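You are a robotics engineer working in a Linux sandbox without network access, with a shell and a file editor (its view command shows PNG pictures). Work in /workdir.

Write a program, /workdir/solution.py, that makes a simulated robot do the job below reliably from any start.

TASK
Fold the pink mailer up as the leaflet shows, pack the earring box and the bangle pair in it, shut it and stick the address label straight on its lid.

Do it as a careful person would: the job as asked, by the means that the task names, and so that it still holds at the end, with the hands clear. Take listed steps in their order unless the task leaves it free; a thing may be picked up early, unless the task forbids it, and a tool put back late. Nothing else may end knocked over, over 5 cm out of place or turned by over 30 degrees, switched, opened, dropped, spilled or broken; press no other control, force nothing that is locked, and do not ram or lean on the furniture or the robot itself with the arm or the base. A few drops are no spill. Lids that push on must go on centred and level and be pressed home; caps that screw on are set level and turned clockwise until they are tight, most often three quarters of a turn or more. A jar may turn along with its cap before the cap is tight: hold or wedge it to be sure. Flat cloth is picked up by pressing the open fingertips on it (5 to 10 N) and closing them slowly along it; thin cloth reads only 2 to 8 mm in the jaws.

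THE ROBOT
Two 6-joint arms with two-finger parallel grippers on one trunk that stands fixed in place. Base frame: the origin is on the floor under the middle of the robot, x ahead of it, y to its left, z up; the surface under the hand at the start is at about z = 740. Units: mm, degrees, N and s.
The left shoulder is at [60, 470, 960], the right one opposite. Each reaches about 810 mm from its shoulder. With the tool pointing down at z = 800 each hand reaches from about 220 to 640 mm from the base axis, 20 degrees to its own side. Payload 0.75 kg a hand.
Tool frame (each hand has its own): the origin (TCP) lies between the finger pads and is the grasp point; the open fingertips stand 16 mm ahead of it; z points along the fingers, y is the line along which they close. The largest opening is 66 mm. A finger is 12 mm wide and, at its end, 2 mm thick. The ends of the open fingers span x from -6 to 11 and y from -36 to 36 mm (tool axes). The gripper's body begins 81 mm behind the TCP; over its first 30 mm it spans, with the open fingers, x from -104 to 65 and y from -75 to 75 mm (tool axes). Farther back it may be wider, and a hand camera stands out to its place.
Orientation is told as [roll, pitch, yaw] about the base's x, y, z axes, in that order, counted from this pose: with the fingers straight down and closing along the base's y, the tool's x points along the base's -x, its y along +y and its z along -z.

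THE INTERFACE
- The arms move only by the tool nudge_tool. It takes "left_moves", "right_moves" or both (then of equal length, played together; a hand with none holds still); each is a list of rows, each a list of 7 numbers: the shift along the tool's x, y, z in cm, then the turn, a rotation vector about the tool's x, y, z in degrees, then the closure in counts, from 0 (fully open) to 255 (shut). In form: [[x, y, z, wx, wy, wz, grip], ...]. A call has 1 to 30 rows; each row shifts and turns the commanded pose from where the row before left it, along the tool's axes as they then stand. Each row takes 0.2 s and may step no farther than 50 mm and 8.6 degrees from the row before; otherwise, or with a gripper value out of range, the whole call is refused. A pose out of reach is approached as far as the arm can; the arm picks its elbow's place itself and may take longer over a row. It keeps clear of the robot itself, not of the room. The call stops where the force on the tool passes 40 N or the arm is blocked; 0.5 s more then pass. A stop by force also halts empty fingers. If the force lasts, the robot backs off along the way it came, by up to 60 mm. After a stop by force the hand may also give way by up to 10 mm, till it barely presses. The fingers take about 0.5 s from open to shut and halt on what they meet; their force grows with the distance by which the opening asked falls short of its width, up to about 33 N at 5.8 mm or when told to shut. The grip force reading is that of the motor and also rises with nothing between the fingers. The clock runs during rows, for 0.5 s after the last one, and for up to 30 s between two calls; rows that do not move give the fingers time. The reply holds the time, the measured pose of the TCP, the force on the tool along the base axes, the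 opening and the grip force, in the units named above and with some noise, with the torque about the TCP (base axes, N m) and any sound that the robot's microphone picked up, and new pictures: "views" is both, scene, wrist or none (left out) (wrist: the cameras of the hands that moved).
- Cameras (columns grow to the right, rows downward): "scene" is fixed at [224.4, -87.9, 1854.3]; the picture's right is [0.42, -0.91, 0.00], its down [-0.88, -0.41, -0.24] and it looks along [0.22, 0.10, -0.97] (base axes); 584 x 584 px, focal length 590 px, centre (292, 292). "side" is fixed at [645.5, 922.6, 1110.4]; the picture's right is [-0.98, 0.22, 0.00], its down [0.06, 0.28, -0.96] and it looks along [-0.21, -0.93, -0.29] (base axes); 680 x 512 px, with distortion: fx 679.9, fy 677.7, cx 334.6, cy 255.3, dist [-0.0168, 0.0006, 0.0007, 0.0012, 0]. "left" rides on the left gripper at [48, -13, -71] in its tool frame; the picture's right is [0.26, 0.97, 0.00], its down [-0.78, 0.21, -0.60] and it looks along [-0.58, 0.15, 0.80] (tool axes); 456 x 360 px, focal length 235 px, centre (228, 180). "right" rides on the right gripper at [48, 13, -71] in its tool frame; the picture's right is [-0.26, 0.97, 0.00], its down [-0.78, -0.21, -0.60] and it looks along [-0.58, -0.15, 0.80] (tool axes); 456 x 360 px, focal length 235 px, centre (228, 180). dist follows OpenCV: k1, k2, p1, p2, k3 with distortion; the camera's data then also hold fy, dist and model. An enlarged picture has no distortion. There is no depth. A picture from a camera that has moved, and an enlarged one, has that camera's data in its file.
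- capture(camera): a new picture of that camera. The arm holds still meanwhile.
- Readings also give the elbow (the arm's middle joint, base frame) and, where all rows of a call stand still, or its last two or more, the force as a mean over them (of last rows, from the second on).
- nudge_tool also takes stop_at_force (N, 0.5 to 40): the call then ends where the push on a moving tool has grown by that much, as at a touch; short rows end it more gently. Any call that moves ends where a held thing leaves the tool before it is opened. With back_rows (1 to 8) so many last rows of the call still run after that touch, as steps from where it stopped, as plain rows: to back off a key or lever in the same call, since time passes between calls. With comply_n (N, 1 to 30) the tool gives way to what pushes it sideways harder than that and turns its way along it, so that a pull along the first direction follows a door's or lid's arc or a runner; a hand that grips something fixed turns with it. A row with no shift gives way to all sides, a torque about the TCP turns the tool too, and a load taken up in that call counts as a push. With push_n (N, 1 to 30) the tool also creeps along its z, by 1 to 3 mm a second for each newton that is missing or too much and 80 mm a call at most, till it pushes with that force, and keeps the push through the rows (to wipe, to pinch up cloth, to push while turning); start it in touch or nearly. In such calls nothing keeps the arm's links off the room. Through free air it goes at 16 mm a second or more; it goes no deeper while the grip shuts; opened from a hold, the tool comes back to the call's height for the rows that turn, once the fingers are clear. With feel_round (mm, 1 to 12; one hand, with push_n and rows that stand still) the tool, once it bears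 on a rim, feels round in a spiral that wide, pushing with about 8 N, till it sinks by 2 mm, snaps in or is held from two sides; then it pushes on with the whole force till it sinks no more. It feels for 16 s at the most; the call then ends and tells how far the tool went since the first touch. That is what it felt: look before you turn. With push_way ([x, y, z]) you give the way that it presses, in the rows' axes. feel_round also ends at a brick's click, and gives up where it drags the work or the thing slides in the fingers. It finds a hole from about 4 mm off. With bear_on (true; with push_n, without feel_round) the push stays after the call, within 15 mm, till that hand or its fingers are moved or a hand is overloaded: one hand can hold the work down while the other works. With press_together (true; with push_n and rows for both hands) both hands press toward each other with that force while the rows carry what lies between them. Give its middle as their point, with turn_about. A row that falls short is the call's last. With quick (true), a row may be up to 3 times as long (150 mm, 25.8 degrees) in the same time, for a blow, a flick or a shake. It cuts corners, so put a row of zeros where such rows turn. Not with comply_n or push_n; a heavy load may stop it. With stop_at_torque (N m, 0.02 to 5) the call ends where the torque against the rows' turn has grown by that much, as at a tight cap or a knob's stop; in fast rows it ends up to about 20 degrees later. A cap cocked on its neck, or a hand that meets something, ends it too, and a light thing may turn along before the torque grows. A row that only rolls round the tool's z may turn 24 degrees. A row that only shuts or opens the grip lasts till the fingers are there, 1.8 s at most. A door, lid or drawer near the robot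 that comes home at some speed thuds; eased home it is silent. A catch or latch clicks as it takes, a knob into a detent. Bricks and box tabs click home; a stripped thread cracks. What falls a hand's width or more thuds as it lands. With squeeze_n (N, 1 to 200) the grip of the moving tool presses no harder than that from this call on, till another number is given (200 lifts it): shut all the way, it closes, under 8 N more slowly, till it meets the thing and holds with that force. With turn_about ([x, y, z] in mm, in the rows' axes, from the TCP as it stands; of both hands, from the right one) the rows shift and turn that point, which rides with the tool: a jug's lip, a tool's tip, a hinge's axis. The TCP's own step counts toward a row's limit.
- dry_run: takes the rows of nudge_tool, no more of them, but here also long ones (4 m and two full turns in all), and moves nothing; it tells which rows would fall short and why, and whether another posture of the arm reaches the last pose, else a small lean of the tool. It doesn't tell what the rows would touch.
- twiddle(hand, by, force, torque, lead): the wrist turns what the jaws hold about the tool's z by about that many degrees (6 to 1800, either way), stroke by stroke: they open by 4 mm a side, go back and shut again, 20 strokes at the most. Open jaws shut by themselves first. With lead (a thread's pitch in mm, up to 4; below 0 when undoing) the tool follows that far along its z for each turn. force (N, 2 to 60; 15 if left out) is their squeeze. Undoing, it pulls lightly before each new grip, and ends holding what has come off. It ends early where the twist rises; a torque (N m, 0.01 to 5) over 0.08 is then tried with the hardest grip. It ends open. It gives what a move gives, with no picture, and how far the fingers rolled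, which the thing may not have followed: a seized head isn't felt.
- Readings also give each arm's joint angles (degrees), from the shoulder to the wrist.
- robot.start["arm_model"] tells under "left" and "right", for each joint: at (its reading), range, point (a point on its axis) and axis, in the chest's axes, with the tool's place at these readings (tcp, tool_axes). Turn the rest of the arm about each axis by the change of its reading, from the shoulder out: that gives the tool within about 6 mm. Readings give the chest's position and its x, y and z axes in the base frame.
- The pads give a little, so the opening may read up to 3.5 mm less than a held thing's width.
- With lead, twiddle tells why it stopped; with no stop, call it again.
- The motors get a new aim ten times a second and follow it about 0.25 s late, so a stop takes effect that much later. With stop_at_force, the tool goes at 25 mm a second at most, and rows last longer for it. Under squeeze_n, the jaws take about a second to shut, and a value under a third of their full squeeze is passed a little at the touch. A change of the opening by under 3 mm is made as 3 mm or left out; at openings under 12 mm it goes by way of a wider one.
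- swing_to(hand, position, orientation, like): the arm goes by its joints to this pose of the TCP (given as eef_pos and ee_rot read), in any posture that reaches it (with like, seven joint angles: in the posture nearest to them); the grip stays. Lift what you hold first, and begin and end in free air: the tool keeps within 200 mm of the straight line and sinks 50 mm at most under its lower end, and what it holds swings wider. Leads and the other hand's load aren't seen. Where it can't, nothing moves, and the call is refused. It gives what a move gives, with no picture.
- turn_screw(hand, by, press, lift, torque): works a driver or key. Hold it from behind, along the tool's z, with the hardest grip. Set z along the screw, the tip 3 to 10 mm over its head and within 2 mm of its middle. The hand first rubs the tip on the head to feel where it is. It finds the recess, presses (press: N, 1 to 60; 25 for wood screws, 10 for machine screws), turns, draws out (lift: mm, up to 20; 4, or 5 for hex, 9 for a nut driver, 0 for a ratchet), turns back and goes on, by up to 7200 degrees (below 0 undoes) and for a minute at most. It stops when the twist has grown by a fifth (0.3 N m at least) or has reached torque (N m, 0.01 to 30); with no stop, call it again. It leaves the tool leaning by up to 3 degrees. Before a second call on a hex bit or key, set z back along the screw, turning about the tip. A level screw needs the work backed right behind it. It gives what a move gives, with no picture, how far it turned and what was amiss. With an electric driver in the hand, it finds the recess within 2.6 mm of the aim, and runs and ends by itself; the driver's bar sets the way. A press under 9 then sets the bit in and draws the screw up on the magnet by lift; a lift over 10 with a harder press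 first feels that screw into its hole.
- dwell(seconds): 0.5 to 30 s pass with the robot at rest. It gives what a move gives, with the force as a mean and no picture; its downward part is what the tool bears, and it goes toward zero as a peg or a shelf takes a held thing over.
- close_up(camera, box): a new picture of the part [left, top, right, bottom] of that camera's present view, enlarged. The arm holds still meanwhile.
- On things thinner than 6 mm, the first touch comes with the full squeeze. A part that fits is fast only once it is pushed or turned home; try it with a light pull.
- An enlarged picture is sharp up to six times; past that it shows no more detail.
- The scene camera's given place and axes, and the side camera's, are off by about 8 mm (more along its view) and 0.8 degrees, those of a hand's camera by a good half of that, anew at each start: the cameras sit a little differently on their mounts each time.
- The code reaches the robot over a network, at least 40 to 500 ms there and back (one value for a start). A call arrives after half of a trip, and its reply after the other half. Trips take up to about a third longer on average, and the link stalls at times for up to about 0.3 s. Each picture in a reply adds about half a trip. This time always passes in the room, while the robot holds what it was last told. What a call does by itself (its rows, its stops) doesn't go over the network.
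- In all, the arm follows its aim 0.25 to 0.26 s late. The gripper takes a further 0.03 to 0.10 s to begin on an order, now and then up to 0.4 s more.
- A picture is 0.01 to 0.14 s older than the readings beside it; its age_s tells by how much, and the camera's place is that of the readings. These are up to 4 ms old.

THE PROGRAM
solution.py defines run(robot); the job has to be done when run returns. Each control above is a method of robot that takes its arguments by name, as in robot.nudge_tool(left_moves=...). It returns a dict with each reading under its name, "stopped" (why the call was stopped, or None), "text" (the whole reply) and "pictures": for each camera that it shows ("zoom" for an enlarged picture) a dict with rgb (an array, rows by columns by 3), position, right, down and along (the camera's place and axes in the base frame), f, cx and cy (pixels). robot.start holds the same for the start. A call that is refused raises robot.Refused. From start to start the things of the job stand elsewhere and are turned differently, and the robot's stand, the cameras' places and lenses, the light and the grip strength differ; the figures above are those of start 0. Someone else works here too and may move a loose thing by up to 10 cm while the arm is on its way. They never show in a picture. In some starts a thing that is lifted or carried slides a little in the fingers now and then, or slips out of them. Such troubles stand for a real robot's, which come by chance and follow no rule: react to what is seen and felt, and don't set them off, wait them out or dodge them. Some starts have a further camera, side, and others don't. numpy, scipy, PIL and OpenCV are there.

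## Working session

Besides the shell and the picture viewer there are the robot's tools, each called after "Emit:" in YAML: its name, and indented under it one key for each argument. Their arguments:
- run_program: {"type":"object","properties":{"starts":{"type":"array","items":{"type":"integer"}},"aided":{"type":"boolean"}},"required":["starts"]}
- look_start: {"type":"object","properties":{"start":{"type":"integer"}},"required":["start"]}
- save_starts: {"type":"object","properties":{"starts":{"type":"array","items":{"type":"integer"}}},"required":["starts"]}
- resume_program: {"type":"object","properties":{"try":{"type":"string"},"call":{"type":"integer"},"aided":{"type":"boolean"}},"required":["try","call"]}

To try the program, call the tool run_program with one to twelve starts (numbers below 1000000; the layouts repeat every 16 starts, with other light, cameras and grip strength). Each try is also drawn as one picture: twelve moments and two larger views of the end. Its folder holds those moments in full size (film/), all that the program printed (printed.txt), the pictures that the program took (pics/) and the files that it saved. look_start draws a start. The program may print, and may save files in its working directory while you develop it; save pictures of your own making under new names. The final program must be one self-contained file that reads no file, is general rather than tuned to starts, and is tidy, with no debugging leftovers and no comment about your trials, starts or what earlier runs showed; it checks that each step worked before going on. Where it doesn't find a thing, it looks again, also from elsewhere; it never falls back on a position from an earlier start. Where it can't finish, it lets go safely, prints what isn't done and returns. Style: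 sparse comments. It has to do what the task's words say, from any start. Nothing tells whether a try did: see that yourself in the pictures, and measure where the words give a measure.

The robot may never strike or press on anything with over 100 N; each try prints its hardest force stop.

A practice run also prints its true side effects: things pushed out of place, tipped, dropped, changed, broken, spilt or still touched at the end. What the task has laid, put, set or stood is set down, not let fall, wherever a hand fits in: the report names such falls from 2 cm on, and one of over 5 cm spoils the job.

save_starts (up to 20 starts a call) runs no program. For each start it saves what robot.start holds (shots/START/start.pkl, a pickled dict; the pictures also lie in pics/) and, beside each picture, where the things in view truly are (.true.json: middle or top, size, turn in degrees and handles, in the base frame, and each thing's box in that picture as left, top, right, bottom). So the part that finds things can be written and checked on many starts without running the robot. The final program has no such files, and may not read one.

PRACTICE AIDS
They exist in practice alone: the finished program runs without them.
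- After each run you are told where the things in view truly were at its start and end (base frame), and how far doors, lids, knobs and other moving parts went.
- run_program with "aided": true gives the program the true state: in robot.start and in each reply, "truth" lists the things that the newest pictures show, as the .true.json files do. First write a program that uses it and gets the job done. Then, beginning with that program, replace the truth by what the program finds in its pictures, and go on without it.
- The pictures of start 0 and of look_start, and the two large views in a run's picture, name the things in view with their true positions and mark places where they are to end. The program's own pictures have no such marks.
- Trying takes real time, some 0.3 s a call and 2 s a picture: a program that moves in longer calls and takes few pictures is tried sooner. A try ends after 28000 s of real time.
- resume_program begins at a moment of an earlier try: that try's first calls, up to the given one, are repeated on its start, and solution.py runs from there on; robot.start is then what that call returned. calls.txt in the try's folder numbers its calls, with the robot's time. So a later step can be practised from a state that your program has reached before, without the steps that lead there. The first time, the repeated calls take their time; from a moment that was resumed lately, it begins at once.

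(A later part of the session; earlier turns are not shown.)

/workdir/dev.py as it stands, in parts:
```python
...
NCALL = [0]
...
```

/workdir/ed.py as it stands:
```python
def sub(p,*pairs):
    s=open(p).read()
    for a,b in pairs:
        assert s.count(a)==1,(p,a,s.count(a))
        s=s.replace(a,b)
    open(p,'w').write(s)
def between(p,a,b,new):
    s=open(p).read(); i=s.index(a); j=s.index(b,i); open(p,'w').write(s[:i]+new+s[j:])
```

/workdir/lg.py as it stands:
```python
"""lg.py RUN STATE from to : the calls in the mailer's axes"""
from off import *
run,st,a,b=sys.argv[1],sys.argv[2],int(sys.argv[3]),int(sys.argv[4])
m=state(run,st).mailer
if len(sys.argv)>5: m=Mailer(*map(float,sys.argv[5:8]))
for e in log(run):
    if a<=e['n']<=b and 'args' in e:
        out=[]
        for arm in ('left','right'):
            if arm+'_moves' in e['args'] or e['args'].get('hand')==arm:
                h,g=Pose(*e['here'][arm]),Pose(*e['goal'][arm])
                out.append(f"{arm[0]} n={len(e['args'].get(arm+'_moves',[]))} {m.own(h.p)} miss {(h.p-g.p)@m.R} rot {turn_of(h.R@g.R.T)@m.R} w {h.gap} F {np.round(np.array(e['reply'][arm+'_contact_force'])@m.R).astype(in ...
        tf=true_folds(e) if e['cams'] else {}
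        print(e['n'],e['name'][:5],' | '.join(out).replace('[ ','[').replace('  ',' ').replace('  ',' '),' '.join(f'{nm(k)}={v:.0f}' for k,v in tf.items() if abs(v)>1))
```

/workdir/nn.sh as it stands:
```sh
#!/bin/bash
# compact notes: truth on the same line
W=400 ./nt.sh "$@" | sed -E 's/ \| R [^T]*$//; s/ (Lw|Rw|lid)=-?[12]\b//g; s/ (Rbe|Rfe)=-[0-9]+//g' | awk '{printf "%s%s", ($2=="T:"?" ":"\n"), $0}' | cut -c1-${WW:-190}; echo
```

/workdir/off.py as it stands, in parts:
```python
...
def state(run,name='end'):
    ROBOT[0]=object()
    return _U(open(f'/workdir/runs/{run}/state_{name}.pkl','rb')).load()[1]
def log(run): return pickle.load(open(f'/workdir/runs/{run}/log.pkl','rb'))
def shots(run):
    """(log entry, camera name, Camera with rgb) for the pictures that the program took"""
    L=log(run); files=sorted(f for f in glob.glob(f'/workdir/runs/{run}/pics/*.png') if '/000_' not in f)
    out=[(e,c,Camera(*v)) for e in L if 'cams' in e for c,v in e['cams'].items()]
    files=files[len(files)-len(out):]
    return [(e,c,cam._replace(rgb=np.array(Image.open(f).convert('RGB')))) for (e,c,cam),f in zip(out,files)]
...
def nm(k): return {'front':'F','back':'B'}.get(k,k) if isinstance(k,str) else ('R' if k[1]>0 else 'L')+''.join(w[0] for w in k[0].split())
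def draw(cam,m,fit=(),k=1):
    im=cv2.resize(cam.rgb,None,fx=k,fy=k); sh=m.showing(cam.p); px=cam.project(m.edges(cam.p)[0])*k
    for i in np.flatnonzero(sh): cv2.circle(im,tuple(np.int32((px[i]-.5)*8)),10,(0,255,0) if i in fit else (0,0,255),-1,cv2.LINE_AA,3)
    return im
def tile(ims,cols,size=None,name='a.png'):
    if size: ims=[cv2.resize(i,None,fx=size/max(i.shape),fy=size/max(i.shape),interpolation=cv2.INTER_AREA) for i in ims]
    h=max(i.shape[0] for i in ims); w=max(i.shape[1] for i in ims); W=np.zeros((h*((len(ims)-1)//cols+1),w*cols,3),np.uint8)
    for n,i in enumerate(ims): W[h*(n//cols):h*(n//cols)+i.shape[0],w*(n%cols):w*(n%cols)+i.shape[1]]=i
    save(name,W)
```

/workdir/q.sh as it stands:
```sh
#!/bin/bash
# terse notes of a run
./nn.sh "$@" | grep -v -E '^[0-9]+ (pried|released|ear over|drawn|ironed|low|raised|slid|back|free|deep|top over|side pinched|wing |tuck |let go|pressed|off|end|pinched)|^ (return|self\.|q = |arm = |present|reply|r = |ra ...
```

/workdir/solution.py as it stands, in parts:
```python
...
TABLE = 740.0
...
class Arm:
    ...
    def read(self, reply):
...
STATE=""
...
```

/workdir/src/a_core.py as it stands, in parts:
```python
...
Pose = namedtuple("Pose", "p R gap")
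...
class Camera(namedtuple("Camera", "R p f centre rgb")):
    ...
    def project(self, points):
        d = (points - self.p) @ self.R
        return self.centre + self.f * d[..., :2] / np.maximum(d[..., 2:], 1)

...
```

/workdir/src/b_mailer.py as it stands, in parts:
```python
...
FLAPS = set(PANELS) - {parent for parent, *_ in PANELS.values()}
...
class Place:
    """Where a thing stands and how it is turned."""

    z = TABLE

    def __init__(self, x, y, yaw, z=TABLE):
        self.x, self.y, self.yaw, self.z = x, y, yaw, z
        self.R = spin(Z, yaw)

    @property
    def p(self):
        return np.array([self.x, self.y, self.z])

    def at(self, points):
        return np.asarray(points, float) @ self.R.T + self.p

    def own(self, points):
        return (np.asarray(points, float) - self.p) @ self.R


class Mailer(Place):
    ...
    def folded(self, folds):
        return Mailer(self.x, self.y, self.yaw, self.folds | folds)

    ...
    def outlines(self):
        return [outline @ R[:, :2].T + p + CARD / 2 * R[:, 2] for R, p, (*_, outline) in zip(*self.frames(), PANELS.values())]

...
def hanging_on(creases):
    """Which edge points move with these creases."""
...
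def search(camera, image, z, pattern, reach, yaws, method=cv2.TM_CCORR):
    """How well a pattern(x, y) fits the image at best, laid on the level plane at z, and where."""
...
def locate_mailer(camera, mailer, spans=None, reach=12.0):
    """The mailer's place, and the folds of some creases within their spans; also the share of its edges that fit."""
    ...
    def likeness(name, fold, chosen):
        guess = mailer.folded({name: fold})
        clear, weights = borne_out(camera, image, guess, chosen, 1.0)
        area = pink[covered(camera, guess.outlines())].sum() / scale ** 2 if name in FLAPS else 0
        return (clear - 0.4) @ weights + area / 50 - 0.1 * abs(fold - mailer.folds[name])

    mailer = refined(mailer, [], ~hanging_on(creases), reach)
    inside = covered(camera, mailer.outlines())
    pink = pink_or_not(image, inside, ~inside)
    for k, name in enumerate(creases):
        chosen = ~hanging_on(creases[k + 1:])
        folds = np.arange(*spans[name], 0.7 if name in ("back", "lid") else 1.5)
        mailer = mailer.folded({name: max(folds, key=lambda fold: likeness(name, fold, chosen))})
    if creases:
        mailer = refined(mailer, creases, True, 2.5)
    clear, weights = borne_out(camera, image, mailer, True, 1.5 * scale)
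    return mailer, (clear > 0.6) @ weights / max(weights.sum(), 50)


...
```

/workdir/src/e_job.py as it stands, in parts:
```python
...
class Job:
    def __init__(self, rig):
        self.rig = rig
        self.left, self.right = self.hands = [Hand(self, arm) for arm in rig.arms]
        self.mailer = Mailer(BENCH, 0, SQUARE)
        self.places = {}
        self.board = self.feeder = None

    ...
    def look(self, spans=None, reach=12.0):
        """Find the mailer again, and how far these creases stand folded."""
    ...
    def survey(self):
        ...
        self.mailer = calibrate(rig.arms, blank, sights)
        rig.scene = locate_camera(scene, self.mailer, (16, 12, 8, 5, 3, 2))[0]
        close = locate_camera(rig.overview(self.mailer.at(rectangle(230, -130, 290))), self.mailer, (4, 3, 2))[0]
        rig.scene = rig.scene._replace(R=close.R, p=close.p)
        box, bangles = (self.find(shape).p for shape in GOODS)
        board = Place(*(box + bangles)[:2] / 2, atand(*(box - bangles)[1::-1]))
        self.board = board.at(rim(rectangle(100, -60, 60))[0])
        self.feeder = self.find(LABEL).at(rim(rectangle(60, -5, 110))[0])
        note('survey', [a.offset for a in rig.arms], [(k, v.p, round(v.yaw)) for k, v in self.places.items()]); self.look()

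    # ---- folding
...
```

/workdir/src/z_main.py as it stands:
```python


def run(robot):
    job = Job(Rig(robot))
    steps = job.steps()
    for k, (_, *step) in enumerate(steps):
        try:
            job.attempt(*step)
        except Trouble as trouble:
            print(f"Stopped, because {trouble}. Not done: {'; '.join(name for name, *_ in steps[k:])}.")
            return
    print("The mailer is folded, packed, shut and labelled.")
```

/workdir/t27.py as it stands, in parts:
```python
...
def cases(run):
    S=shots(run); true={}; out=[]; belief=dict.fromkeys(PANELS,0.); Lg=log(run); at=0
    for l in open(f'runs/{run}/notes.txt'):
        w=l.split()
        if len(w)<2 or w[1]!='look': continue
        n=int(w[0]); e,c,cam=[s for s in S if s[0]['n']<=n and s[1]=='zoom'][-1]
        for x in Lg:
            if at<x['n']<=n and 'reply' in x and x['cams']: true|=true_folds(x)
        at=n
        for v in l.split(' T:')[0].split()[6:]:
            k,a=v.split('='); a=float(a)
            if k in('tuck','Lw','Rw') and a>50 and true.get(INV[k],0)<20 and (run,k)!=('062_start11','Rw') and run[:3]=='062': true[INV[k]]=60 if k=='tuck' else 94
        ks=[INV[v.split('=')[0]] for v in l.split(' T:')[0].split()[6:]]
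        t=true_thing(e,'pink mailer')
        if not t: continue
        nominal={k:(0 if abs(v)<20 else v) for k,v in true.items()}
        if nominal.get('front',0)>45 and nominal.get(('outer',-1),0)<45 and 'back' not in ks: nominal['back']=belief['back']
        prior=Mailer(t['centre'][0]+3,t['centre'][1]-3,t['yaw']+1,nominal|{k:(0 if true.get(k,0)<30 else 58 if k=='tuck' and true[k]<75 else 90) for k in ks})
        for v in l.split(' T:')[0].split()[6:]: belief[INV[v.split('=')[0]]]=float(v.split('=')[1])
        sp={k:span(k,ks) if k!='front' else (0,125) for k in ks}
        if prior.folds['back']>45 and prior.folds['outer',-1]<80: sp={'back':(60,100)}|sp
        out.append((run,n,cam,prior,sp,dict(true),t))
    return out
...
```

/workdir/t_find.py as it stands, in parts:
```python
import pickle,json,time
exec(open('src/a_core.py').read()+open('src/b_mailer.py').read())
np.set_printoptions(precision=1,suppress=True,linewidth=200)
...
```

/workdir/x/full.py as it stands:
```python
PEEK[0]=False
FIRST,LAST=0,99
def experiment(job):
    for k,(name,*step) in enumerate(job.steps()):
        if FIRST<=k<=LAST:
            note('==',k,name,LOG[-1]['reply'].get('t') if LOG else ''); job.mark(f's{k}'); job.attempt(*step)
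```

```bash
cd /workdir; for r in 2 15 4 11 24 26 33 22; do echo "=== $r"; ./q.sh 063_start$r | grep -E -A1 "TROUBLE|TIGHT|stopped in.*force" | grep -v '^--' | cut -c1-170 | head -14; done; ./q.sh 063_start22 340 430 | grep -E "look|=="
```

```text
=== 2
=== 15
235  TIGHT {'hands': 20}
236  SOUND ['stopped in row 8 (left hand): the held thing left the tool
483  TIGHT {'hands': 20}
489 == 11 press the label down 1095.9
=== 4
=== 11
=== 24
95  SOUND ['stopped in row 2 (right hand): the force on the tool passed its limit at 40 N (the readings are from after the stop)
95 TROUBLE y}, step=step, **options)
<run_path>.Trouble: the arm was stopped: stopped in row 2 (right hand): the force on the tool passed its limit at 40 N (the readings are from after the stop)
104 look 312 -24 -87.7 s=0.96 B=-0 Lbe=0 T: Lbe=22 
=== 26
=== 33
=== 22
370 TROUBLE Traceback (most recent call last):
<run_path>.Trouble: the tuck flap was missed
393 TROUBLE Traceback (most recent call last):
<run_path>.Trouble: the tuck flap was missed
416 TROUBLE Traceback (most recent call last):
<run_path>.Trouble: the tuck flap was missed
345 look 361 77 -89.5 s=0.82 Rw=5
353 look 362 77 -89.0 s=0.81 Rw=94
355 == 8 fold its tuck flap and left wing 789.1
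356 look 362 79 -89.6 s=0.67 lid=16 tuck=-10 T: Rw=93 
365 look 362 80 -89.4 s=0.64 lid=18 tuck=-10 Lw=-10 T: Rw=93 
381 look 363 79 -89.5 s=0.66 lid=21 tuck=-10 Lw=-13 T: Rw=93 
389 look 364 80 -89.3 s=0.64 lid=21 tuck=-10 Lw=-12 T: Rw=93 
404 look 365 79 -89.3 s=0.63 lid=17 tuck=-10 Lw=-10 T: Rw=93 
413 look 362 80 -88.7 s=0.64 lid=18 tuck=-10 Lw=-10 T: Rw=93 
```

```bash
cd /workdir && cat > t32.py <<'E'
"""t32.py RUN STATE call : draw the fit at the true folds and the fitted ones"""
from off import *
run,st,n=sys.argv[1],sys.argv[2],int(sys.argv[3])
e,c,cam=[s for s in shots(run) if s[0]['n']<=n and s[1]=='zoom'][-1]
m=state(run,st).mailer; spans=eval(sys.argv[4])
f,s=locate_mailer(cam,m,spans); g,s2=locate_mailer(cam,m,{})
print(cam.p,s,{nm(k):round(f.folds[k]) for k in spans},s2,{nm(k):round(v) for k,v in m.folds.items()})
ims=[]
for mm in (None,f,g):
    im=draw(cam,mm,(),2) if mm else cv2.resize(cam.rgb,None,fx=2,fy=2)
    px=cam.project(np.vstack(f.outlines()))*2; a=np.maximum(px.min(0)-50,0).astype(int); b=(px.max(0)+50).astype(int)
    ims.append(im[a[1]:b[1],a[0]:b[0]])
tile(ims,3,520)
E
python3 t32.py 063_start22 s8 356 '{"lid": (-6, 20), "tuck": (-10, 110), ("wing", -1): (-10, 130)}'
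```

```text
[ 106.9   27.7 1784.3] 0.6688361796675248 {'lid': 16, 'tuck': -10, 'Lw': -2} 0.7975740881980636 {'floor': 0, 'F': 90, 'B': 90, 'lid': 1, 'tuck': 0, 'Ro': 90, 'Rt': 80, 'Ri': 100, 'Rfe': 90, 'Rbe': 90, 'Rw': 94, 'Lo': 90, 'Lt': 80, 'Li': 100, 'Lfe': 90, 'Lbe': 90, 'Lw': 0}
```

View /workdir/a.png

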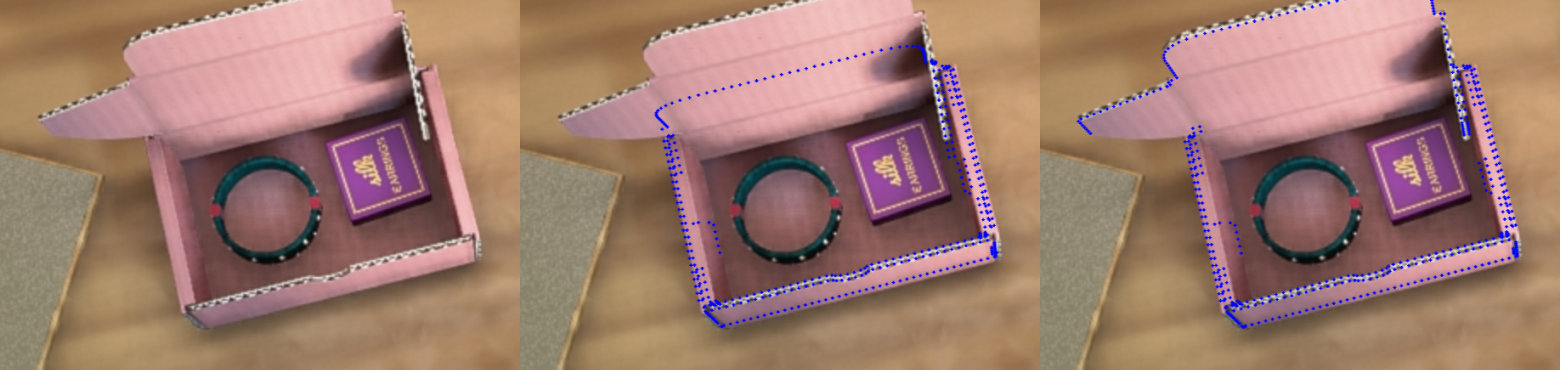

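```bash
cd /workdir && python3 - <<'E'
from ed import *
sub('src/b_mailer.py',
('if name in FLAPS else 0','if name in FLAPS or name == "lid" else 0'),
('chosen = ~hanging_on(creases[k + 1:])\n','chosen = name == "lid" or ~hanging_on(creases[k + 1:])\n'))
E
cat > t31.py <<'E'
"""looks with right and wrong belief about the folds"""
from t27 import *
def work(c):
    run,n,cam,prior,spans,true,t=c; res={}
    wrong={k:(0 if true.get(k,0)>40 else 91) for k in spans if k[0]=='wing'}
    if 'tuck' in spans and not wrong: spans=spans|{'lid':(-6,75)}
    spans={'lid':(-6,20)}|spans
    if true.get('lid',0)>20: prior=prior.folded({'lid':48,'tuck':70}); spans={'lid':(-6,75),'tuck':(20,110)}
    m,s=locate_mailer(cam,prior.folded(wrong),spans,12)
    return run,n,s,{nm(k):(m.folds[k],true.get(k,0)) for k in spans}
if __name__=='__main__':
    RUNS=['057_start3','058_start37','059_start30','060_start15','060_start2','062_start11']+[f'063_start{n}' for n in (2,15,4,11,24,26,33,22)]
    C=[c for r in RUNS for c in cases(r)]
    C=[c for c in C if any(k[0]=='wing' or k=='tuck' for k in c[4]) and c[5].get('lid',0)<70]
    R=mp.Pool(2).map(work,C)
    for run in RUNS:
        r=[x for x in R if x[0]==run]
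        print(run,len(r),round(min(x[2] for x in r),2),' '.join(f'{n}:{k}={a:.0f}/{b:.0f}' for _,n,s,v in r for k,(a,b) in v.items() if abs(a-b)>(4 if k in('B','lid') else 12)))
E
sed -i "s/run\[:3\]=='062'/run[:3]>='062'/" t27.py; time python3 t31.py;  ./q.sh 063_start24 50 135; python3 lg.py 063_start24 s1 86 97 312 -24 -87.7
```

```text
057_start3 10 0.74 
058_start37 6 0.83 
059_start30 7 0.69 376:Rw=48/91 386:Rw=46/97 415:Lw=5/92
060_start15 9 0.61 414:Lw=11/-1 425:Lw=11/-1 445:lid=64/49 445:tuck=77/59
060_start2 9 0.61 400:Lw=15/-1 411:Lw=17/-1 430:lid=33/47 430:tuck=67/-6
062_start11 8 0.79 
063_start2 8 0.81 
063_start15 8 0.79 
063_start4 8 0.64 350:Rw=40/94
063_start11 8 0.81 
063_start24 8 0.79 
063_start26 8 0.81 
063_start33 8 0.82 
063_start22 9 0.8 
57 survey [([-0. , -0.4, 0.5, -0.1, 0.2, 6.2]), ([-1.4, -0.5, -0.3, 4.3, 1.2, -0.9])] [('earring box', ([493.2, 298. , 751. ]), -11), ('bangle pair', ([389.2, 332.9, 751.
58 look 308 -60 -73.4 s=0.94
58 == 1 fold the back wall up None
59 look 308 -60 -73.4 s=0.93 B=-0 Rbe=0 Lbe=0
70 look 312 -28 -85.6 s=0.96
79 look 310 -24 -87.4 s=0.96
95  SOUND ['stopped in row 2 (right hand): the force on the tool passed its limit at 40 N (the readings are from after the stop)
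95 TROUBLE y}, step=step, **options)
<run_path>.Trouble: the arm was stopped: stopped in row 2 (right hand): the force on the tool passed its limit at 40 N (the readings are from after the stop)
104 look 312 -24 -87.7 s=0.96 B=-0 Lbe=0 T: Lbe=22 
134 look 317 -25 -89.3 s=0.90 B=88 Lbe=-13 T: Lbe=-12 
134 == 2 fold the front wall up None
135 look 317 -25 -89.2 s=0.90 B=87 F=8 Lfe=-2 T: Lbe=-12 
86 nudge l n=30 [-80.8 78.2 44.4] miss [-9.9 10.5 0.6] rot [0.4 0.3 1. ] w 66.1 F [-7 -1 2] 
87 nudge l n=5 [-105.8 75.3 44.7] miss [1.2 0.2 1. ] rot [0.2 -0.5 0.1] w 65.9 F [2 2 -2] 
88 nudge l n=11 [-139.1 81. 65.5] miss [0.1 0.6 0.1] rot [0.3 -0. 0.3] w 29.9 F [1 3 0] 
89 nudge l n=8 [-257.1 115.6 283.8] miss [-0.1 -0.1 1.4] rot [0.4 -0.1 0. ] w 29.9 F [1 2 0] 
90 swing l n=0 [-254.7 116.1 287.8] miss [2.3 0.4 5.4] rot [0.8 -0.1 -0.3] w 29.9 F [1 -1 0] 
91 nudge l n=8 [-140.2 78.5 64.8] miss [-1. -2. -0.7] rot [-0.4 0.1 0.2] w 29.9 F [-1 -2 1] 
92 nudge l n=7 [-120.1 79.6 13.4] miss [-0.8 -0.9 -1. ] rot [-0.3 0.2 0. ] w 29.9 F [-1 -2 1] 
93 nudge l n=2 [-119.1 81. 13.4] miss [0.1 0.5 -1. ] rot [-0.1 0.1 0.1] w 29.9 F [-1 -2 2] 
94 nudge l n=12 [-92. 81.6 10.7] miss [-1.5 0.9 -1.5] rot [-0.2 -0.1 0.2] w 8.5 F [-2 -1 1] 
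95 nudge l n=3 [-89.4 81.7 12.6] miss [0.3 1. 1.1] rot [0. -0.3 -0.2] w 1.8 F [0 0 0] 
96 swing l n=0 [-89.4 81.5 12.7] miss [0.4 0.8 1.1] rot [-0.1 -0.3 -0.2] w 1.8 F [-1 -1 0] 
97 nudge l n=4 [-89.4 81.6 12.7] miss [0.1 -0.1 0.1] rot [-0.1 -0. 0. ] w 19.8 F [0 0 0] 
real	1m30.326s
user	2m39.780s
sys	0m0.930s
```

```bash
cd /workdir && python3 - <<'E'
from off import *
for run,a,b in (('063_start24',79,96),('063_start24',105,126)):
  for e in log(run):
    if a<=e['n']<=b and 'reply' in e and 'right_contact_force' in e['reply']:
        h,g=Pose(*e['here']['right']),Pose(*e['goal']['right'])
        print(e['n'],e['name'][:5],[k[0] for k in e['args'] if 'moves' in k],h.p,h.p-g.p,e['reply']['right_contact_force'],e['q']['right'])
print(log('063_start24')[94]['reply']['text'][:600])
E
```

```text
80 nudge ['r'] [ 316.1 -206.5  833.2] [-1.9 -0.2  0.2] [-1.3, -1.9, 0.9] [ 45.9  13.9 116.   -2.3  48.4 131.5]
81 nudge ['r'] [ 315.6 -207.5  749.7] [-2.3 -1.2  0.7] [0.9, 0.2, 1.0] [ 45.9  25.6 118.7  -1.8  34.2 130.9]
82 nudge ['r'] [ 315.4 -207.9  745.9] [ 3.4  4.4 11. ] [-1.0, -3.0, 21.3] [ 45.8  26.2 118.7  -1.5  33.7 130.2]
83 nudge ['l'] [ 315.5 -208.1  745.9] [ 3.6  4.2 11. ] [-0.3, -1.7, 22.9] [ 45.7  26.2 118.7  -1.4  33.7 130. ]
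84 nudge ['l'] [ 315.5 -208.1  745.9] [ 3.6  4.2 11. ] [-2.0, -2.0, 22.8] [ 45.7  26.2 118.7  -1.4  33.7 130. ]
85 nudge ['l'] [ 315.5 -208.   745.9] [ 3.6  4.2 11. ] [-1.9, -3.1, 22.7] [ 45.7  26.2 118.7  -1.4  33.7 130. ]
86 nudge ['l'] [ 315.6 -208.   745.9] [ 3.6  4.2 11. ] [-0.7, -2.0, 22.7] [ 45.7  26.2 118.7  -1.3  33.7 130.1]
87 nudge ['l'] [ 315.6 -208.   745.9] [ 3.6  4.2 11. ] [-1.5, -3.6, 22.9] [ 45.7  26.2 118.7  -1.3  33.7 130.1]
88 nudge ['l'] [ 315.6 -208.   745.9] [ 3.6  4.2 11. ] [-0.4, -2.3, 22.5] [ 45.7  26.2 118.7  -1.3  33.7 130.1]
89 nudge ['l'] [ 315.6 -208.   745.9] [ 3.6  4.3 11. ] [-1.3, -3.2, 23.9] [ 45.7  26.2 118.7  -1.3  33.7 130. ]
90 swing [] [ 315.6 -208.   745.9] [ 3.6  4.3 11. ] [-0.4, -1.9, 23.4] [ 45.7  26.2 118.7  -1.3  33.7 130. ]
91 nudge ['l'] [ 315.7 -207.9  745.9] [ 3.7  4.4 11. ] [-1.7, -1.6, 22.0] [ 45.7  26.2 118.7  -1.3  33.6 130. ]
92 nudge ['l'] [ 315.7 -207.9  745.9] [ 3.7  4.4 11. ] [-2.3, -1.9, 22.3] [ 45.7  26.2 118.7  -1.3  33.6 130. ]
93 nudge ['l'] [ 315.7 -207.9  745.9] [ 3.7  4.4 11. ] [-1.8, -2.7, 23.0] [ 45.7  26.2 118.7  -1.3  33.6 130. ]
94 nudge ['l'] [ 315.7 -207.9  745.9] [ 3.7  4.4 11. ] [-1.0, -2.7, 22.0] [ 45.7  26.2 118.7  -1.3  33.6 130. ]
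95 nudge ['l'] [ 315.6 -207.5  746. ] [ 3.6  4.8 11.1] [-1.5, 0.4, 5.2] [ 45.7  26.2 118.7  -1.2  33.6 130.1]
96 swing [] [ 315.7 -207.6  746. ] [ 3.7  4.7 11.1] [-1.0, -0.4, 2.4] [ 45.7  26.2 118.7  -1.2  33.6 130. ]
105 nudge ['r'] [ 318.1 -205.9  832.4] [-1.5 -0.2 -0.6] [-1.6, -2.1, 0.1] [ 45.9  14.2 115.7  -2.6  48.3 131.6]
106 nudge ['r'] [ 318.1 -204.7  749.4] [-1.5  1.   0.4] [0.9, 0.6, 1.2] [ 45.8  26.1 117.8  -1.5  34.7 130.7]
107 nudge ['r'] [ 318.  -205.3  746.1] [ 4.5  6.3 11.3] [-1.3, -3.5, 28.0] [ 45.8  26.4 118.2  -1.7  33.6 130.5]
108 swing [] [ 318.  -205.1  746.1] [ 4.5  6.6 11.3] [-2.2, -2.5, 28.3] [ 45.8  26.4 118.2  -1.4  33.6 130.4]
109 nudge ['l'] [ 318.  -205.   746.1] [ 4.5  6.6 11.3] [-2.2, -2.0, 26.9] [ 45.8  26.4 118.2  -1.4  33.5 130.4]
110 nudge ['l'] [ 317.8 -205.2  746. ] [ 4.3  6.4 11.1] [-1.9, -2.4, 27.2] [ 45.8  26.4 118.3  -1.4  33.4 130.4]
111 nudge ['l'] [ 317.9 -205.2  746. ] [ 4.3  6.5 11.1] [-1.1, -2.7, 27.6] [ 45.8  26.4 118.3  -1.4  33.4 130.4]
112 nudge ['l'] [ 317.8 -205.2  746. ] [ 4.3  6.5 11.1] [-1.4, -2.8, 26.0] [ 45.8  26.4 118.3  -1.4  33.4 130.4]
113 nudge ['l'] [ 318.2 -205.2  746. ] [ 4.6  6.5 11.2] [-1.1, -2.5, 26.2] [ 45.7  26.4 118.3  -1.3  33.3 130.4]
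114 nudge ['l'] [ 318.2 -205.2  746. ] [ 4.6  6.5 11.2] [-1.2, -2.1, 26.4] [ 45.7  26.4 118.3  -1.3  33.3 130.4]
115 nudge ['l'] [ 318.2 -205.2  746. ] [ 4.7  6.5 11.2] [-2.1, -3.2, 27.6] [ 45.7  26.4 118.3  -1.3  33.3 130.4]
116 nudge ['l'] [ 318.2 -205.2  746. ] [ 4.7  6.5 11.2] [-2.0, -2.4, 26.6] [ 45.7  26.4 118.3  -1.3  33.3 130.4]
117 nudge ['l'] [ 318.2 -205.2  746. ] [ 4.7  6.5 11.2] [-2.4, -3.7, 26.3] [ 45.7  26.4 118.3  -1.3  33.3 130.4]
118 swing [] [ 318.2 -205.2  746. ] [ 4.7  6.5 11.2] [-2.0, -1.8, 27.0] [ 45.7  26.4 118.3  -1.3  33.3 130.4]
119 nudge ['l'] [ 318.2 -205.2  746. ] [ 4.7  6.5 11.2] [-2.0, -1.1, 25.6] [ 45.7  26.4 118.3  -1.3  33.3 130.3]
120 nudge ['l'] [ 318.2 -205.1  746. ] [ 4.7  6.5 11.2] [-1.2, -2.3, 26.3] [ 45.7  26.4 118.3  -1.3  33.3 130.3]
121 nudge ['l'] [ 318.2 -205.1  746. ] [ 4.7  6.5 11.2] [-1.6, -2.4, 26.3] [ 45.7  26.4 118.3  -1.3  33.3 130.3]
122 nudge ['l'] [ 318.2 -205.2  746. ] [ 4.7  6.5 11.2] [-1.5, -2.2, 27.0] [ 45.7  26.4 118.3  -1.3  33.3 130.3]
123 nudge ['l'] [ 318.2 -204.7  746. ] [ 4.6  7.  11.2] [-0.7, -2.5, 24.5] [ 45.8  26.4 118.3  -1.4  33.2 130.4]
124 nudge ['l'] [ 318.5 -204.8  746. ] [ 4.9  6.8 11.2] [-1.9, -2.0, 23.8] [ 45.7  26.4 118.3  -1.3  33.2 130.3]
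125 nudge ['l'] [ 318.7 -204.8  746. ] [ 5.2  6.9 11.2] [-1.0, -2.8, 24.6] [ 45.7  26.4 118.3  -1.3  33.1 130.3]
126 nudge ['l'] [ 318.8 -204.8  745.9] [ 5.2  6.9 11.1] [-0.3, -2.3, 22.9] [ 45.7  26.4 118.3  -1.3  33.1 130.3]
t: 187.3
left_eef_pos: [394.0, 78.1, 763.6]
left_ee_rot: [-44.4, -4.3, -2.0]
left_contact_force: [0.4, 0.2, -0.1]
left_ft_torque: [-0.03, -0.11, 0.08]
left_width: 1.8
left_grip_force: 32.3
left_joint angles: [37.5, 40.3, 0.0, 104.2, -95.1, -32.7, 139.4]
left_elbow: [250.0, 324.0, 1150.0]
right_eef_pos: [316.0, -211.4, 757.9]
right_ee_rot: [1.6, 0.4, -83.4]
right_contact_force: [-1.5, 0.4, 5.2]
right_ft_torque: [0.02, 0.04, -0.01]
right_width: 0.0
right_grip_force: 25.2
right_joint angles: [45.7, 26.2, 0.0, 118.7, -1.1, 33.6, 130.0]
right_elbow: [190.0, -336.9, 1202.9]
left joints allow a turn 
```

```bash
cd /workdir && cat > build.py <<'E'
"""build.py EXPERIMENT.py [RUN_DIR STATE] | build.py final"""
import sys,glob,base64,zlib,re
src=''.join(open(f).read() for f in sorted(glob.glob('src/[a-y]_*.py')))
if sys.argv[1]=='final':
    out=''.join(l for l in (src+open('src/z_main.py').read()).splitlines(True) if not re.search(r'\.(peek|mark|seen)\(|\bnote\(|truth_note\(',l))
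    assert not re.search('TRUTH|NCALL|traceback',out)
else:
    st=''
    if len(sys.argv)>2:
        st=base64.b64encode(zlib.compress(open(f'runs/{sys.argv[2]}/state_{sys.argv[3]}.pkl','rb').read())).decode()
        print([l.strip() for l in open(f'runs/{sys.argv[2]}/states.txt') if l.split()[0]==sys.argv[3]])
    out=src+'\nCHECK=1\n'+open('dev.py').read()+f'\nSTATE="{st}"\n'+open(sys.argv[1]).read()
compile(out,'solution.py','exec')
open('solution.py','w').write(out)
E
python3 - <<'E'
from ed import *
sub('src/e_job.py',("; self.look()\n","\n"))
sub('src/b_mailer.py',("    z = TABLE\n\n    def __init__(self, x, y, yaw, z=TABLE)","    def __init__(self, x, y, yaw, z=TABLE)"))
E
python3 build.py final && wc solution.py && python3 -m pyflakes solution.py 2>&1 | head; awk 'length>130' solution.py | wc -l; python3 build.py x/full.py
```

```text
 1735  9823 81199 solution.py
python3.13: No module named pyflakes
3
```

Emit:
run_program:
  starts: [22,101,103,108,110,112,115,121,125,127,132,139]
  aided: true

```text
start 22: the program ran to its end; ended at 1026 s after 444 calls; force stops 0; side effects: none; picture: runs/064_start22/film.png
truly, at the start (base frame, mm): pink mailer middle [260.0, -39.0, 741.0], turned -106.0 degrees; earring box middle [307.0, 321.0, 760.0], turned 67.0 degrees; pink mailer inside top [264.0, -40.0, 743.0], turned -106.0 degrees; bangle pair middle [399.0, 270.0, 761.0], turned 61.0 degrees; address label middle [345.0, -370.0, 815.0], turned -74.0 degrees; pink mailer left inner wall middle [309.0, 138.0, 741.0], turned to -0.0 degrees (shut 90.0, open 0.0); pink mailer left wall top middle [300.0, 106.0, 741.0], turned to -0.0 degrees (shut 90.0, open 0.0); pink mailer left outer wall middle [291.0, 72.0, 741.0],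 turned to -0.0 degrees (shut 90.0, open 0.0); pink mailer left back ear middle [366.0, 38.0, 741.0], turned to 0.0 degrees (shut 90.0, open 0.0); pink mailer left front ear middle [209.0, 82.0, 741.0], turned to -0.0 degrees (shut 90.0, open 0.0); order board middle [355.0, 294.0, 745.0], turned 61.0 degrees; pink mailer left lid wing middle [444.0, 9.0, 741.0], turned to 0.0 degrees (shut 90.0, open 0.0); pink mailer back wall middle [340.0, -61.0, 741.0], turned to -0.0 degrees (shut 90.0, open 0.0); pink mailer right outer wall middle [229.0, -149.0, 741.0], turned to -0.0 degrees (shut 90.0, open 0.0); pink mailer right back ear middle [311.0, -159.0, 741.0], turned to 0.0 degrees (shut 90.0, open 0.0); pink mailer front wall middle [180.0, -16.0, 741.0], turned to 0.0 degrees (shut 90.0, open 0.0)
truly, at the end (base frame, mm): pink mailer middle [362.0, 73.0, 741.0], turned -90.0 degrees; earring box middle [371.0, 32.0, 752.0], turned 4.0 degrees; pink mailer inside top [366.0, 73.0, 743.0], turned -90.0 degrees; bangle pair middle [369.0, 109.0, 753.0], turned 80.0 degrees; address label middle [365.0, 48.0, 804.0], turned -89.0 degrees; order board middle [355.0, 295.0, 745.0], turned 61.0 degrees; pink mailer left wall top middle [362.0, 153.0, 805.0], turned to 81.5 degrees (shut 90.0, open 0.0); pink mailer left front ear middle [333.0, 153.0, 772.0], turned to 89.5 degrees (shut 90.0, open 0.0); pink mailer left outer wall middle [362.0, 156.0, 773.0], turned to 89.6 degrees (shut 90.0, open 0.0); pink mailer left inner wall middle [362.0, 149.0, 775.0], turned to 97.8 degrees (shut 90.0, open 0.0); pink mailer left lid wing middle [364.0, 144.0, 779.0], turned to 92.8 degrees (shut 90.0, open 0.0); pink mailer left back ear middle [390.0, 153.0, 771.0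], turned to 89.5 degrees (shut 90.0, open 0.0); pink mailer right wall top middle [361.0, -8.0, 805.0], turned to 83.4 degrees (shut 90.0, open 0.0); pink mailer lid middle [362.0, 73.0, 802.0], turned to 91.5 degrees (shut 90.0, open 0.0); pink mailer front wall middle [310.0, 73.0, 773.0], turned to 89.3 degrees (shut 90.0, open 0.0); pink mailer tuck flap middle [313.0, 73.0, 772.0], turned to 88.1 degrees (shut 90.0, open 0.0)
truly, parts that move: pink mailer left inner wall turns from 90 (shut) to 0 (open) degrees: -0 at the start, -11.6 to 109.2 on the way, 97.8 at the end; pink mailer left wall top turns from 90 (shut) to 0 (open) degrees: -0 at the start, -4.3 to 98.1 on the way, 81.5 at the end; pink mailer left outer wall turns from 90 (shut) to 0 (open) degrees: -0 at the start, -0.1 to 90.5 on the way, 89.6 at the end; pink mailer left back ear turns from 90 (shut) to 0 (open) degrees: 0 at the start, -39.2 to 163.9 on the way, 89.5 at the end; pink mailer left front ear turns from 90 (shut) to 0 (open) degrees: -0 at the start, -43.7 to 164.5 on the way, 89.5 at the end; pink mailer left lid wing turns from 90 (shut) to 0 (open) degrees: 0 at the start, -11.9 to 172 on the way, 92.8 at the end; pink mailer back wall turns from 90 (shut) to 0 (open) degrees: -0 at the start, -0 to 146.5 on the way, 91.1 at the end; pink mailer right outer wall turns from 90 (shut) to 0 (open) degrees: -0 at the start, -3.4 to 90.5 on the way, 89.6 at the end

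start 101: the program ran to its end; ended at 1046 s after 467 calls; force stops 0; side effects: none; picture: runs/064_start101/film.png
truly, at the start (base frame, mm): pink mailer middle [293.0, -3.0, 741.0], turned -112.0 degrees; earring box middle [311.0, 377.0, 760.0], turned 159.0 degrees; pink mailer inside top [297.0, -5.0, 743.0], turned -112.0 degrees; bangle pair middle [360.0, 470.0, 761.0], turned 153.0 degrees; address label middle [336.0, -276.0, 815.0], turned -105.0 degrees; pink mailer front wall middle [217.0, 28.0, 741.0], turned to 0.0 degrees (shut 90.0, open 0.0); pink mailer back wall middle [370.0, -35.0, 741.0], turned to -0.0 degrees (shut 90.0, open 0.0); pink mailer right outer wall middle [249.0, -110.0, 741.0], turned to -0.0 degrees (shut 90.0, open 0.0); pink mailer right front ear middle [179.0, -67.0, 741.0], turned to -0.0 degrees (shut 90.0, open 0.0); pink mailer left outer wall middle [337.0, 103.0, 741.0], turned to -0.0 degrees (shut 90.0, open 0.0); pink mailer left front ear middle [257.0, 122.0, 741.0], turned to -0.0 degrees (shut 90.0, open 0.0); pink mailer right back ear middle [330.0, -129.0, 741.0], turned to 0.0 degrees (shut 90.0, open 0.0); pink mailer left back ear middle [407.0, 60.0, 741.0], turned to 0.0 degrees (shut 90.0, open 0.0); pink mailer right wall top middle [236.0, -142.0, 741.0], turned to -0.0 degrees (shut 90.0, open 0.0); pink mailer left wall top middle [350.0, 135.0, 741.0], turned to -0.0 degrees (shut 90.0, open 0.0); pink mailer lid middle [445.0, -66.0, 741.0], turned to -0.0 degrees (shut 90.0, open 0.0)
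truly, at the end (base frame, mm): pink mailer middle [364.0, 142.0, 741.0], turned -90.0 degrees; earring box middle [370.0, 106.0, 752.0], turned 95.0 degrees; pink mailer inside top [368.0, 142.0, 743.0], turned -90.0 degrees; bangle pair middle [371.0, 176.0, 753.0], turned 120.0 degrees; address label middle [366.0, 119.0, 804.0], turned -89.0 degrees; order board middle [337.0, 426.0, 745.0], turned 153.0 degrees; pink mailer left wall top middle [364.0, 223.0, 805.0], turned to 84.0 degrees (shut 90.0, open 0.0); pink mailer left outer wall middle [364.0, 226.0, 773.0], turned to 89.6 degrees (shut 90.0, open 0.0); pink mailer left front ear middle [334.0, 222.0, 772.0], turned to 89.5 degrees (shut 90.0, open 0.0); pink mailer left inner wall middle [364.0, 219.0, 775.0], turned to 95.3 degrees (shut 90.0, open 0.0); pink mailer left back ear middle [392.0, 223.0, 771.0], turned to 89.5 degrees (shut 90.0, open 0.0); pink mailer left lid wing middle [365.0, 213.0, 779.0], turned to 92.6 degrees (shut 90.0, open 0.0); pink mailer right wall top middle [364.0, 62.0, 805.0], turned to 83.9 degrees (shut 90.0, open 0.0); pink mailer right lid wing middle [365.0, 72.0, 779.0], turned to 93.1 degrees (shut 90.0, open 0.0); pink mailer right outer wall middle [364.0, 59.0, 773.0], turned to 89.6 degrees (shut 90.0, open 0.0); pink mailer right inner wall middle [364.0, 66.0, 775.0], turned to 95.4 degrees (shut 90.0, open 0.0)
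truly, parts that move: pink mailer front wall turns from 90 (shut) to 0 (open) degrees: 0 at the start, 0 to 148.4 on the way, 89.3 at the end; pink mailer back wall turns from 90 (shut) to 0 (open) degrees: -0 at the start, -0 to 146.8 on the way, 91.1 at the end; pink mailer right outer wall turns from 90 (shut) to 0 (open) degrees: -0 at the start, -5.3 to 90.4 on the way, 89.6 at the end; pink mailer right front ear turns from 90 (shut) to 0 (open) degrees: -0 at the start, -36.2 to 165 on the way, 89.9 at the end; pink mailer left outer wall turns from 90 (shut) to 0 (open) degrees: -0 at the start, -0.1 to 90.5 on the way, 89.6 at the end; pink mailer left front ear turns from 90 (shut) to 0 (open) degrees: -0 at the start, -41.7 to 165 on the way, 89.5 at the end; pink mailer right back ear turns from 90 (shut) to 0 (open) degrees: 0 at the start, -30.4 to 169.3 on the way, 90 at the end; pink mailer left back ear turns from 90 (shut) to 0 (open) degrees: 0 at the start, -39.5 to 164.7 on the way, 89.5 at the end

start 103: the program ran to its end; ended at 1098 s after 471 calls; force stops 0; side effects: none; picture: runs/064_start103/film.png
truly, at the start (base frame, mm): pink mailer middle [265.0, -50.0, 741.0], turned -118.0 degrees; earring box middle [413.0, 357.0, 760.0], turned -4.0 degrees; pink mailer inside top [269.0, -52.0, 743.0], turned -118.0 degrees; bangle pair middle [395.0, 253.0, 761.0], turned -10.0 degrees; address label middle [379.0, -374.0, 815.0], turned -70.0 degrees; pink mailer back wall middle [339.0, -90.0, 741.0], turned to -0.0 degrees (shut 90.0, open 0.0); pink mailer right back ear middle [288.0, -179.0, 741.0], turned to 0.0 degrees (shut 90.0, open 0.0); pink mailer lid middle [410.0, -128.0, 741.0], turned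 to -0.0 degrees (shut 90.0, open 0.0); pink mailer right lid wing middle [365.0, -212.0, 741.0], turned to 0.0 degrees (shut 90.0, open 0.0); pink mailer right outer wall middle [211.0, -151.0, 741.0], turned to -0.0 degrees (shut 90.0, open 0.0); pink mailer left back ear middle [386.0, 1.0, 741.0], turned to 0.0 degrees (shut 90.0, open 0.0); pink mailer left lid wing middle [455.0, -45.0, 741.0], turned to 0.0 degrees (shut 90.0, open 0.0); pink mailer right wall top middle [194.0, -182.0, 741.0], turned to -0.0 degrees (shut 90.0, open 0.0); pink mailer tuck flap middle [478.0, -165.0, 741.0], turned to -0.0 degrees (shut 90.0, open 0.0); pink mailer left outer wall middle [320.0, 51.0, 741.0], turned to -0.0 degrees (shut 90.0, open 0.0); pink mailer front wall middle [193.0, -11.0, 741.0], turned to 0.0 degrees (shut 90.0, open 0.0)
truly, at the end (base frame, mm): pink mailer middle [358.0, 81.0, 741.0], turned -89.0 degrees; earring box middle [367.0, 45.0, 752.0], turned -85.0 degrees; pink mailer inside top [362.0, 81.0, 743.0], turned -89.0 degrees; bangle pair middle [363.0, 115.0, 753.0], turned 6.0 degrees; address label middle [360.0, 57.0, 804.0], turned -91.0 degrees; order board middle [403.0, 303.0, 745.0], turned -10.0 degrees; pink mailer left wall top middle [358.0, 161.0, 805.0], turned to 84.8 degrees (shut 90.0, open 0.0); pink mailer left outer wall middle [358.0, 164.0, 773.0], turned to 89.6 degrees (shut 90.0, open 0.0); pink mailer left front ear middle [328.0, 161.0, 772.0], turned to 89.4 degrees (shut 90.0, open 0.0); pink mailer left inner wall middle [358.0, 157.0, 774.0], turned to 94.5 degrees (shut 90.0, open 0.0); pink mailer left lid wing middle [359.0, 152.0, 779.0], turned to 92.3 degrees (shut 90.0, open 0.0); pink mailer left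 back ear middle [386.0, 161.0, 771.0], turned to 89.5 degrees (shut 90.0, open 0.0); pink mailer right wall top middle [359.0, 0.0, 805.0], turned to 83.6 degrees (shut 90.0, open 0.0); pink mailer lid middle [359.0, 81.0, 802.0], turned to 91.5 degrees (shut 90.0, open 0.0); pink mailer front wall middle [307.0, 80.0, 773.0], turned to 89.3 degrees (shut 90.0, open 0.0); pink mailer tuck flap middle [310.0, 80.0, 772.0], turned to 88.1 degrees (shut 90.0, open 0.0)
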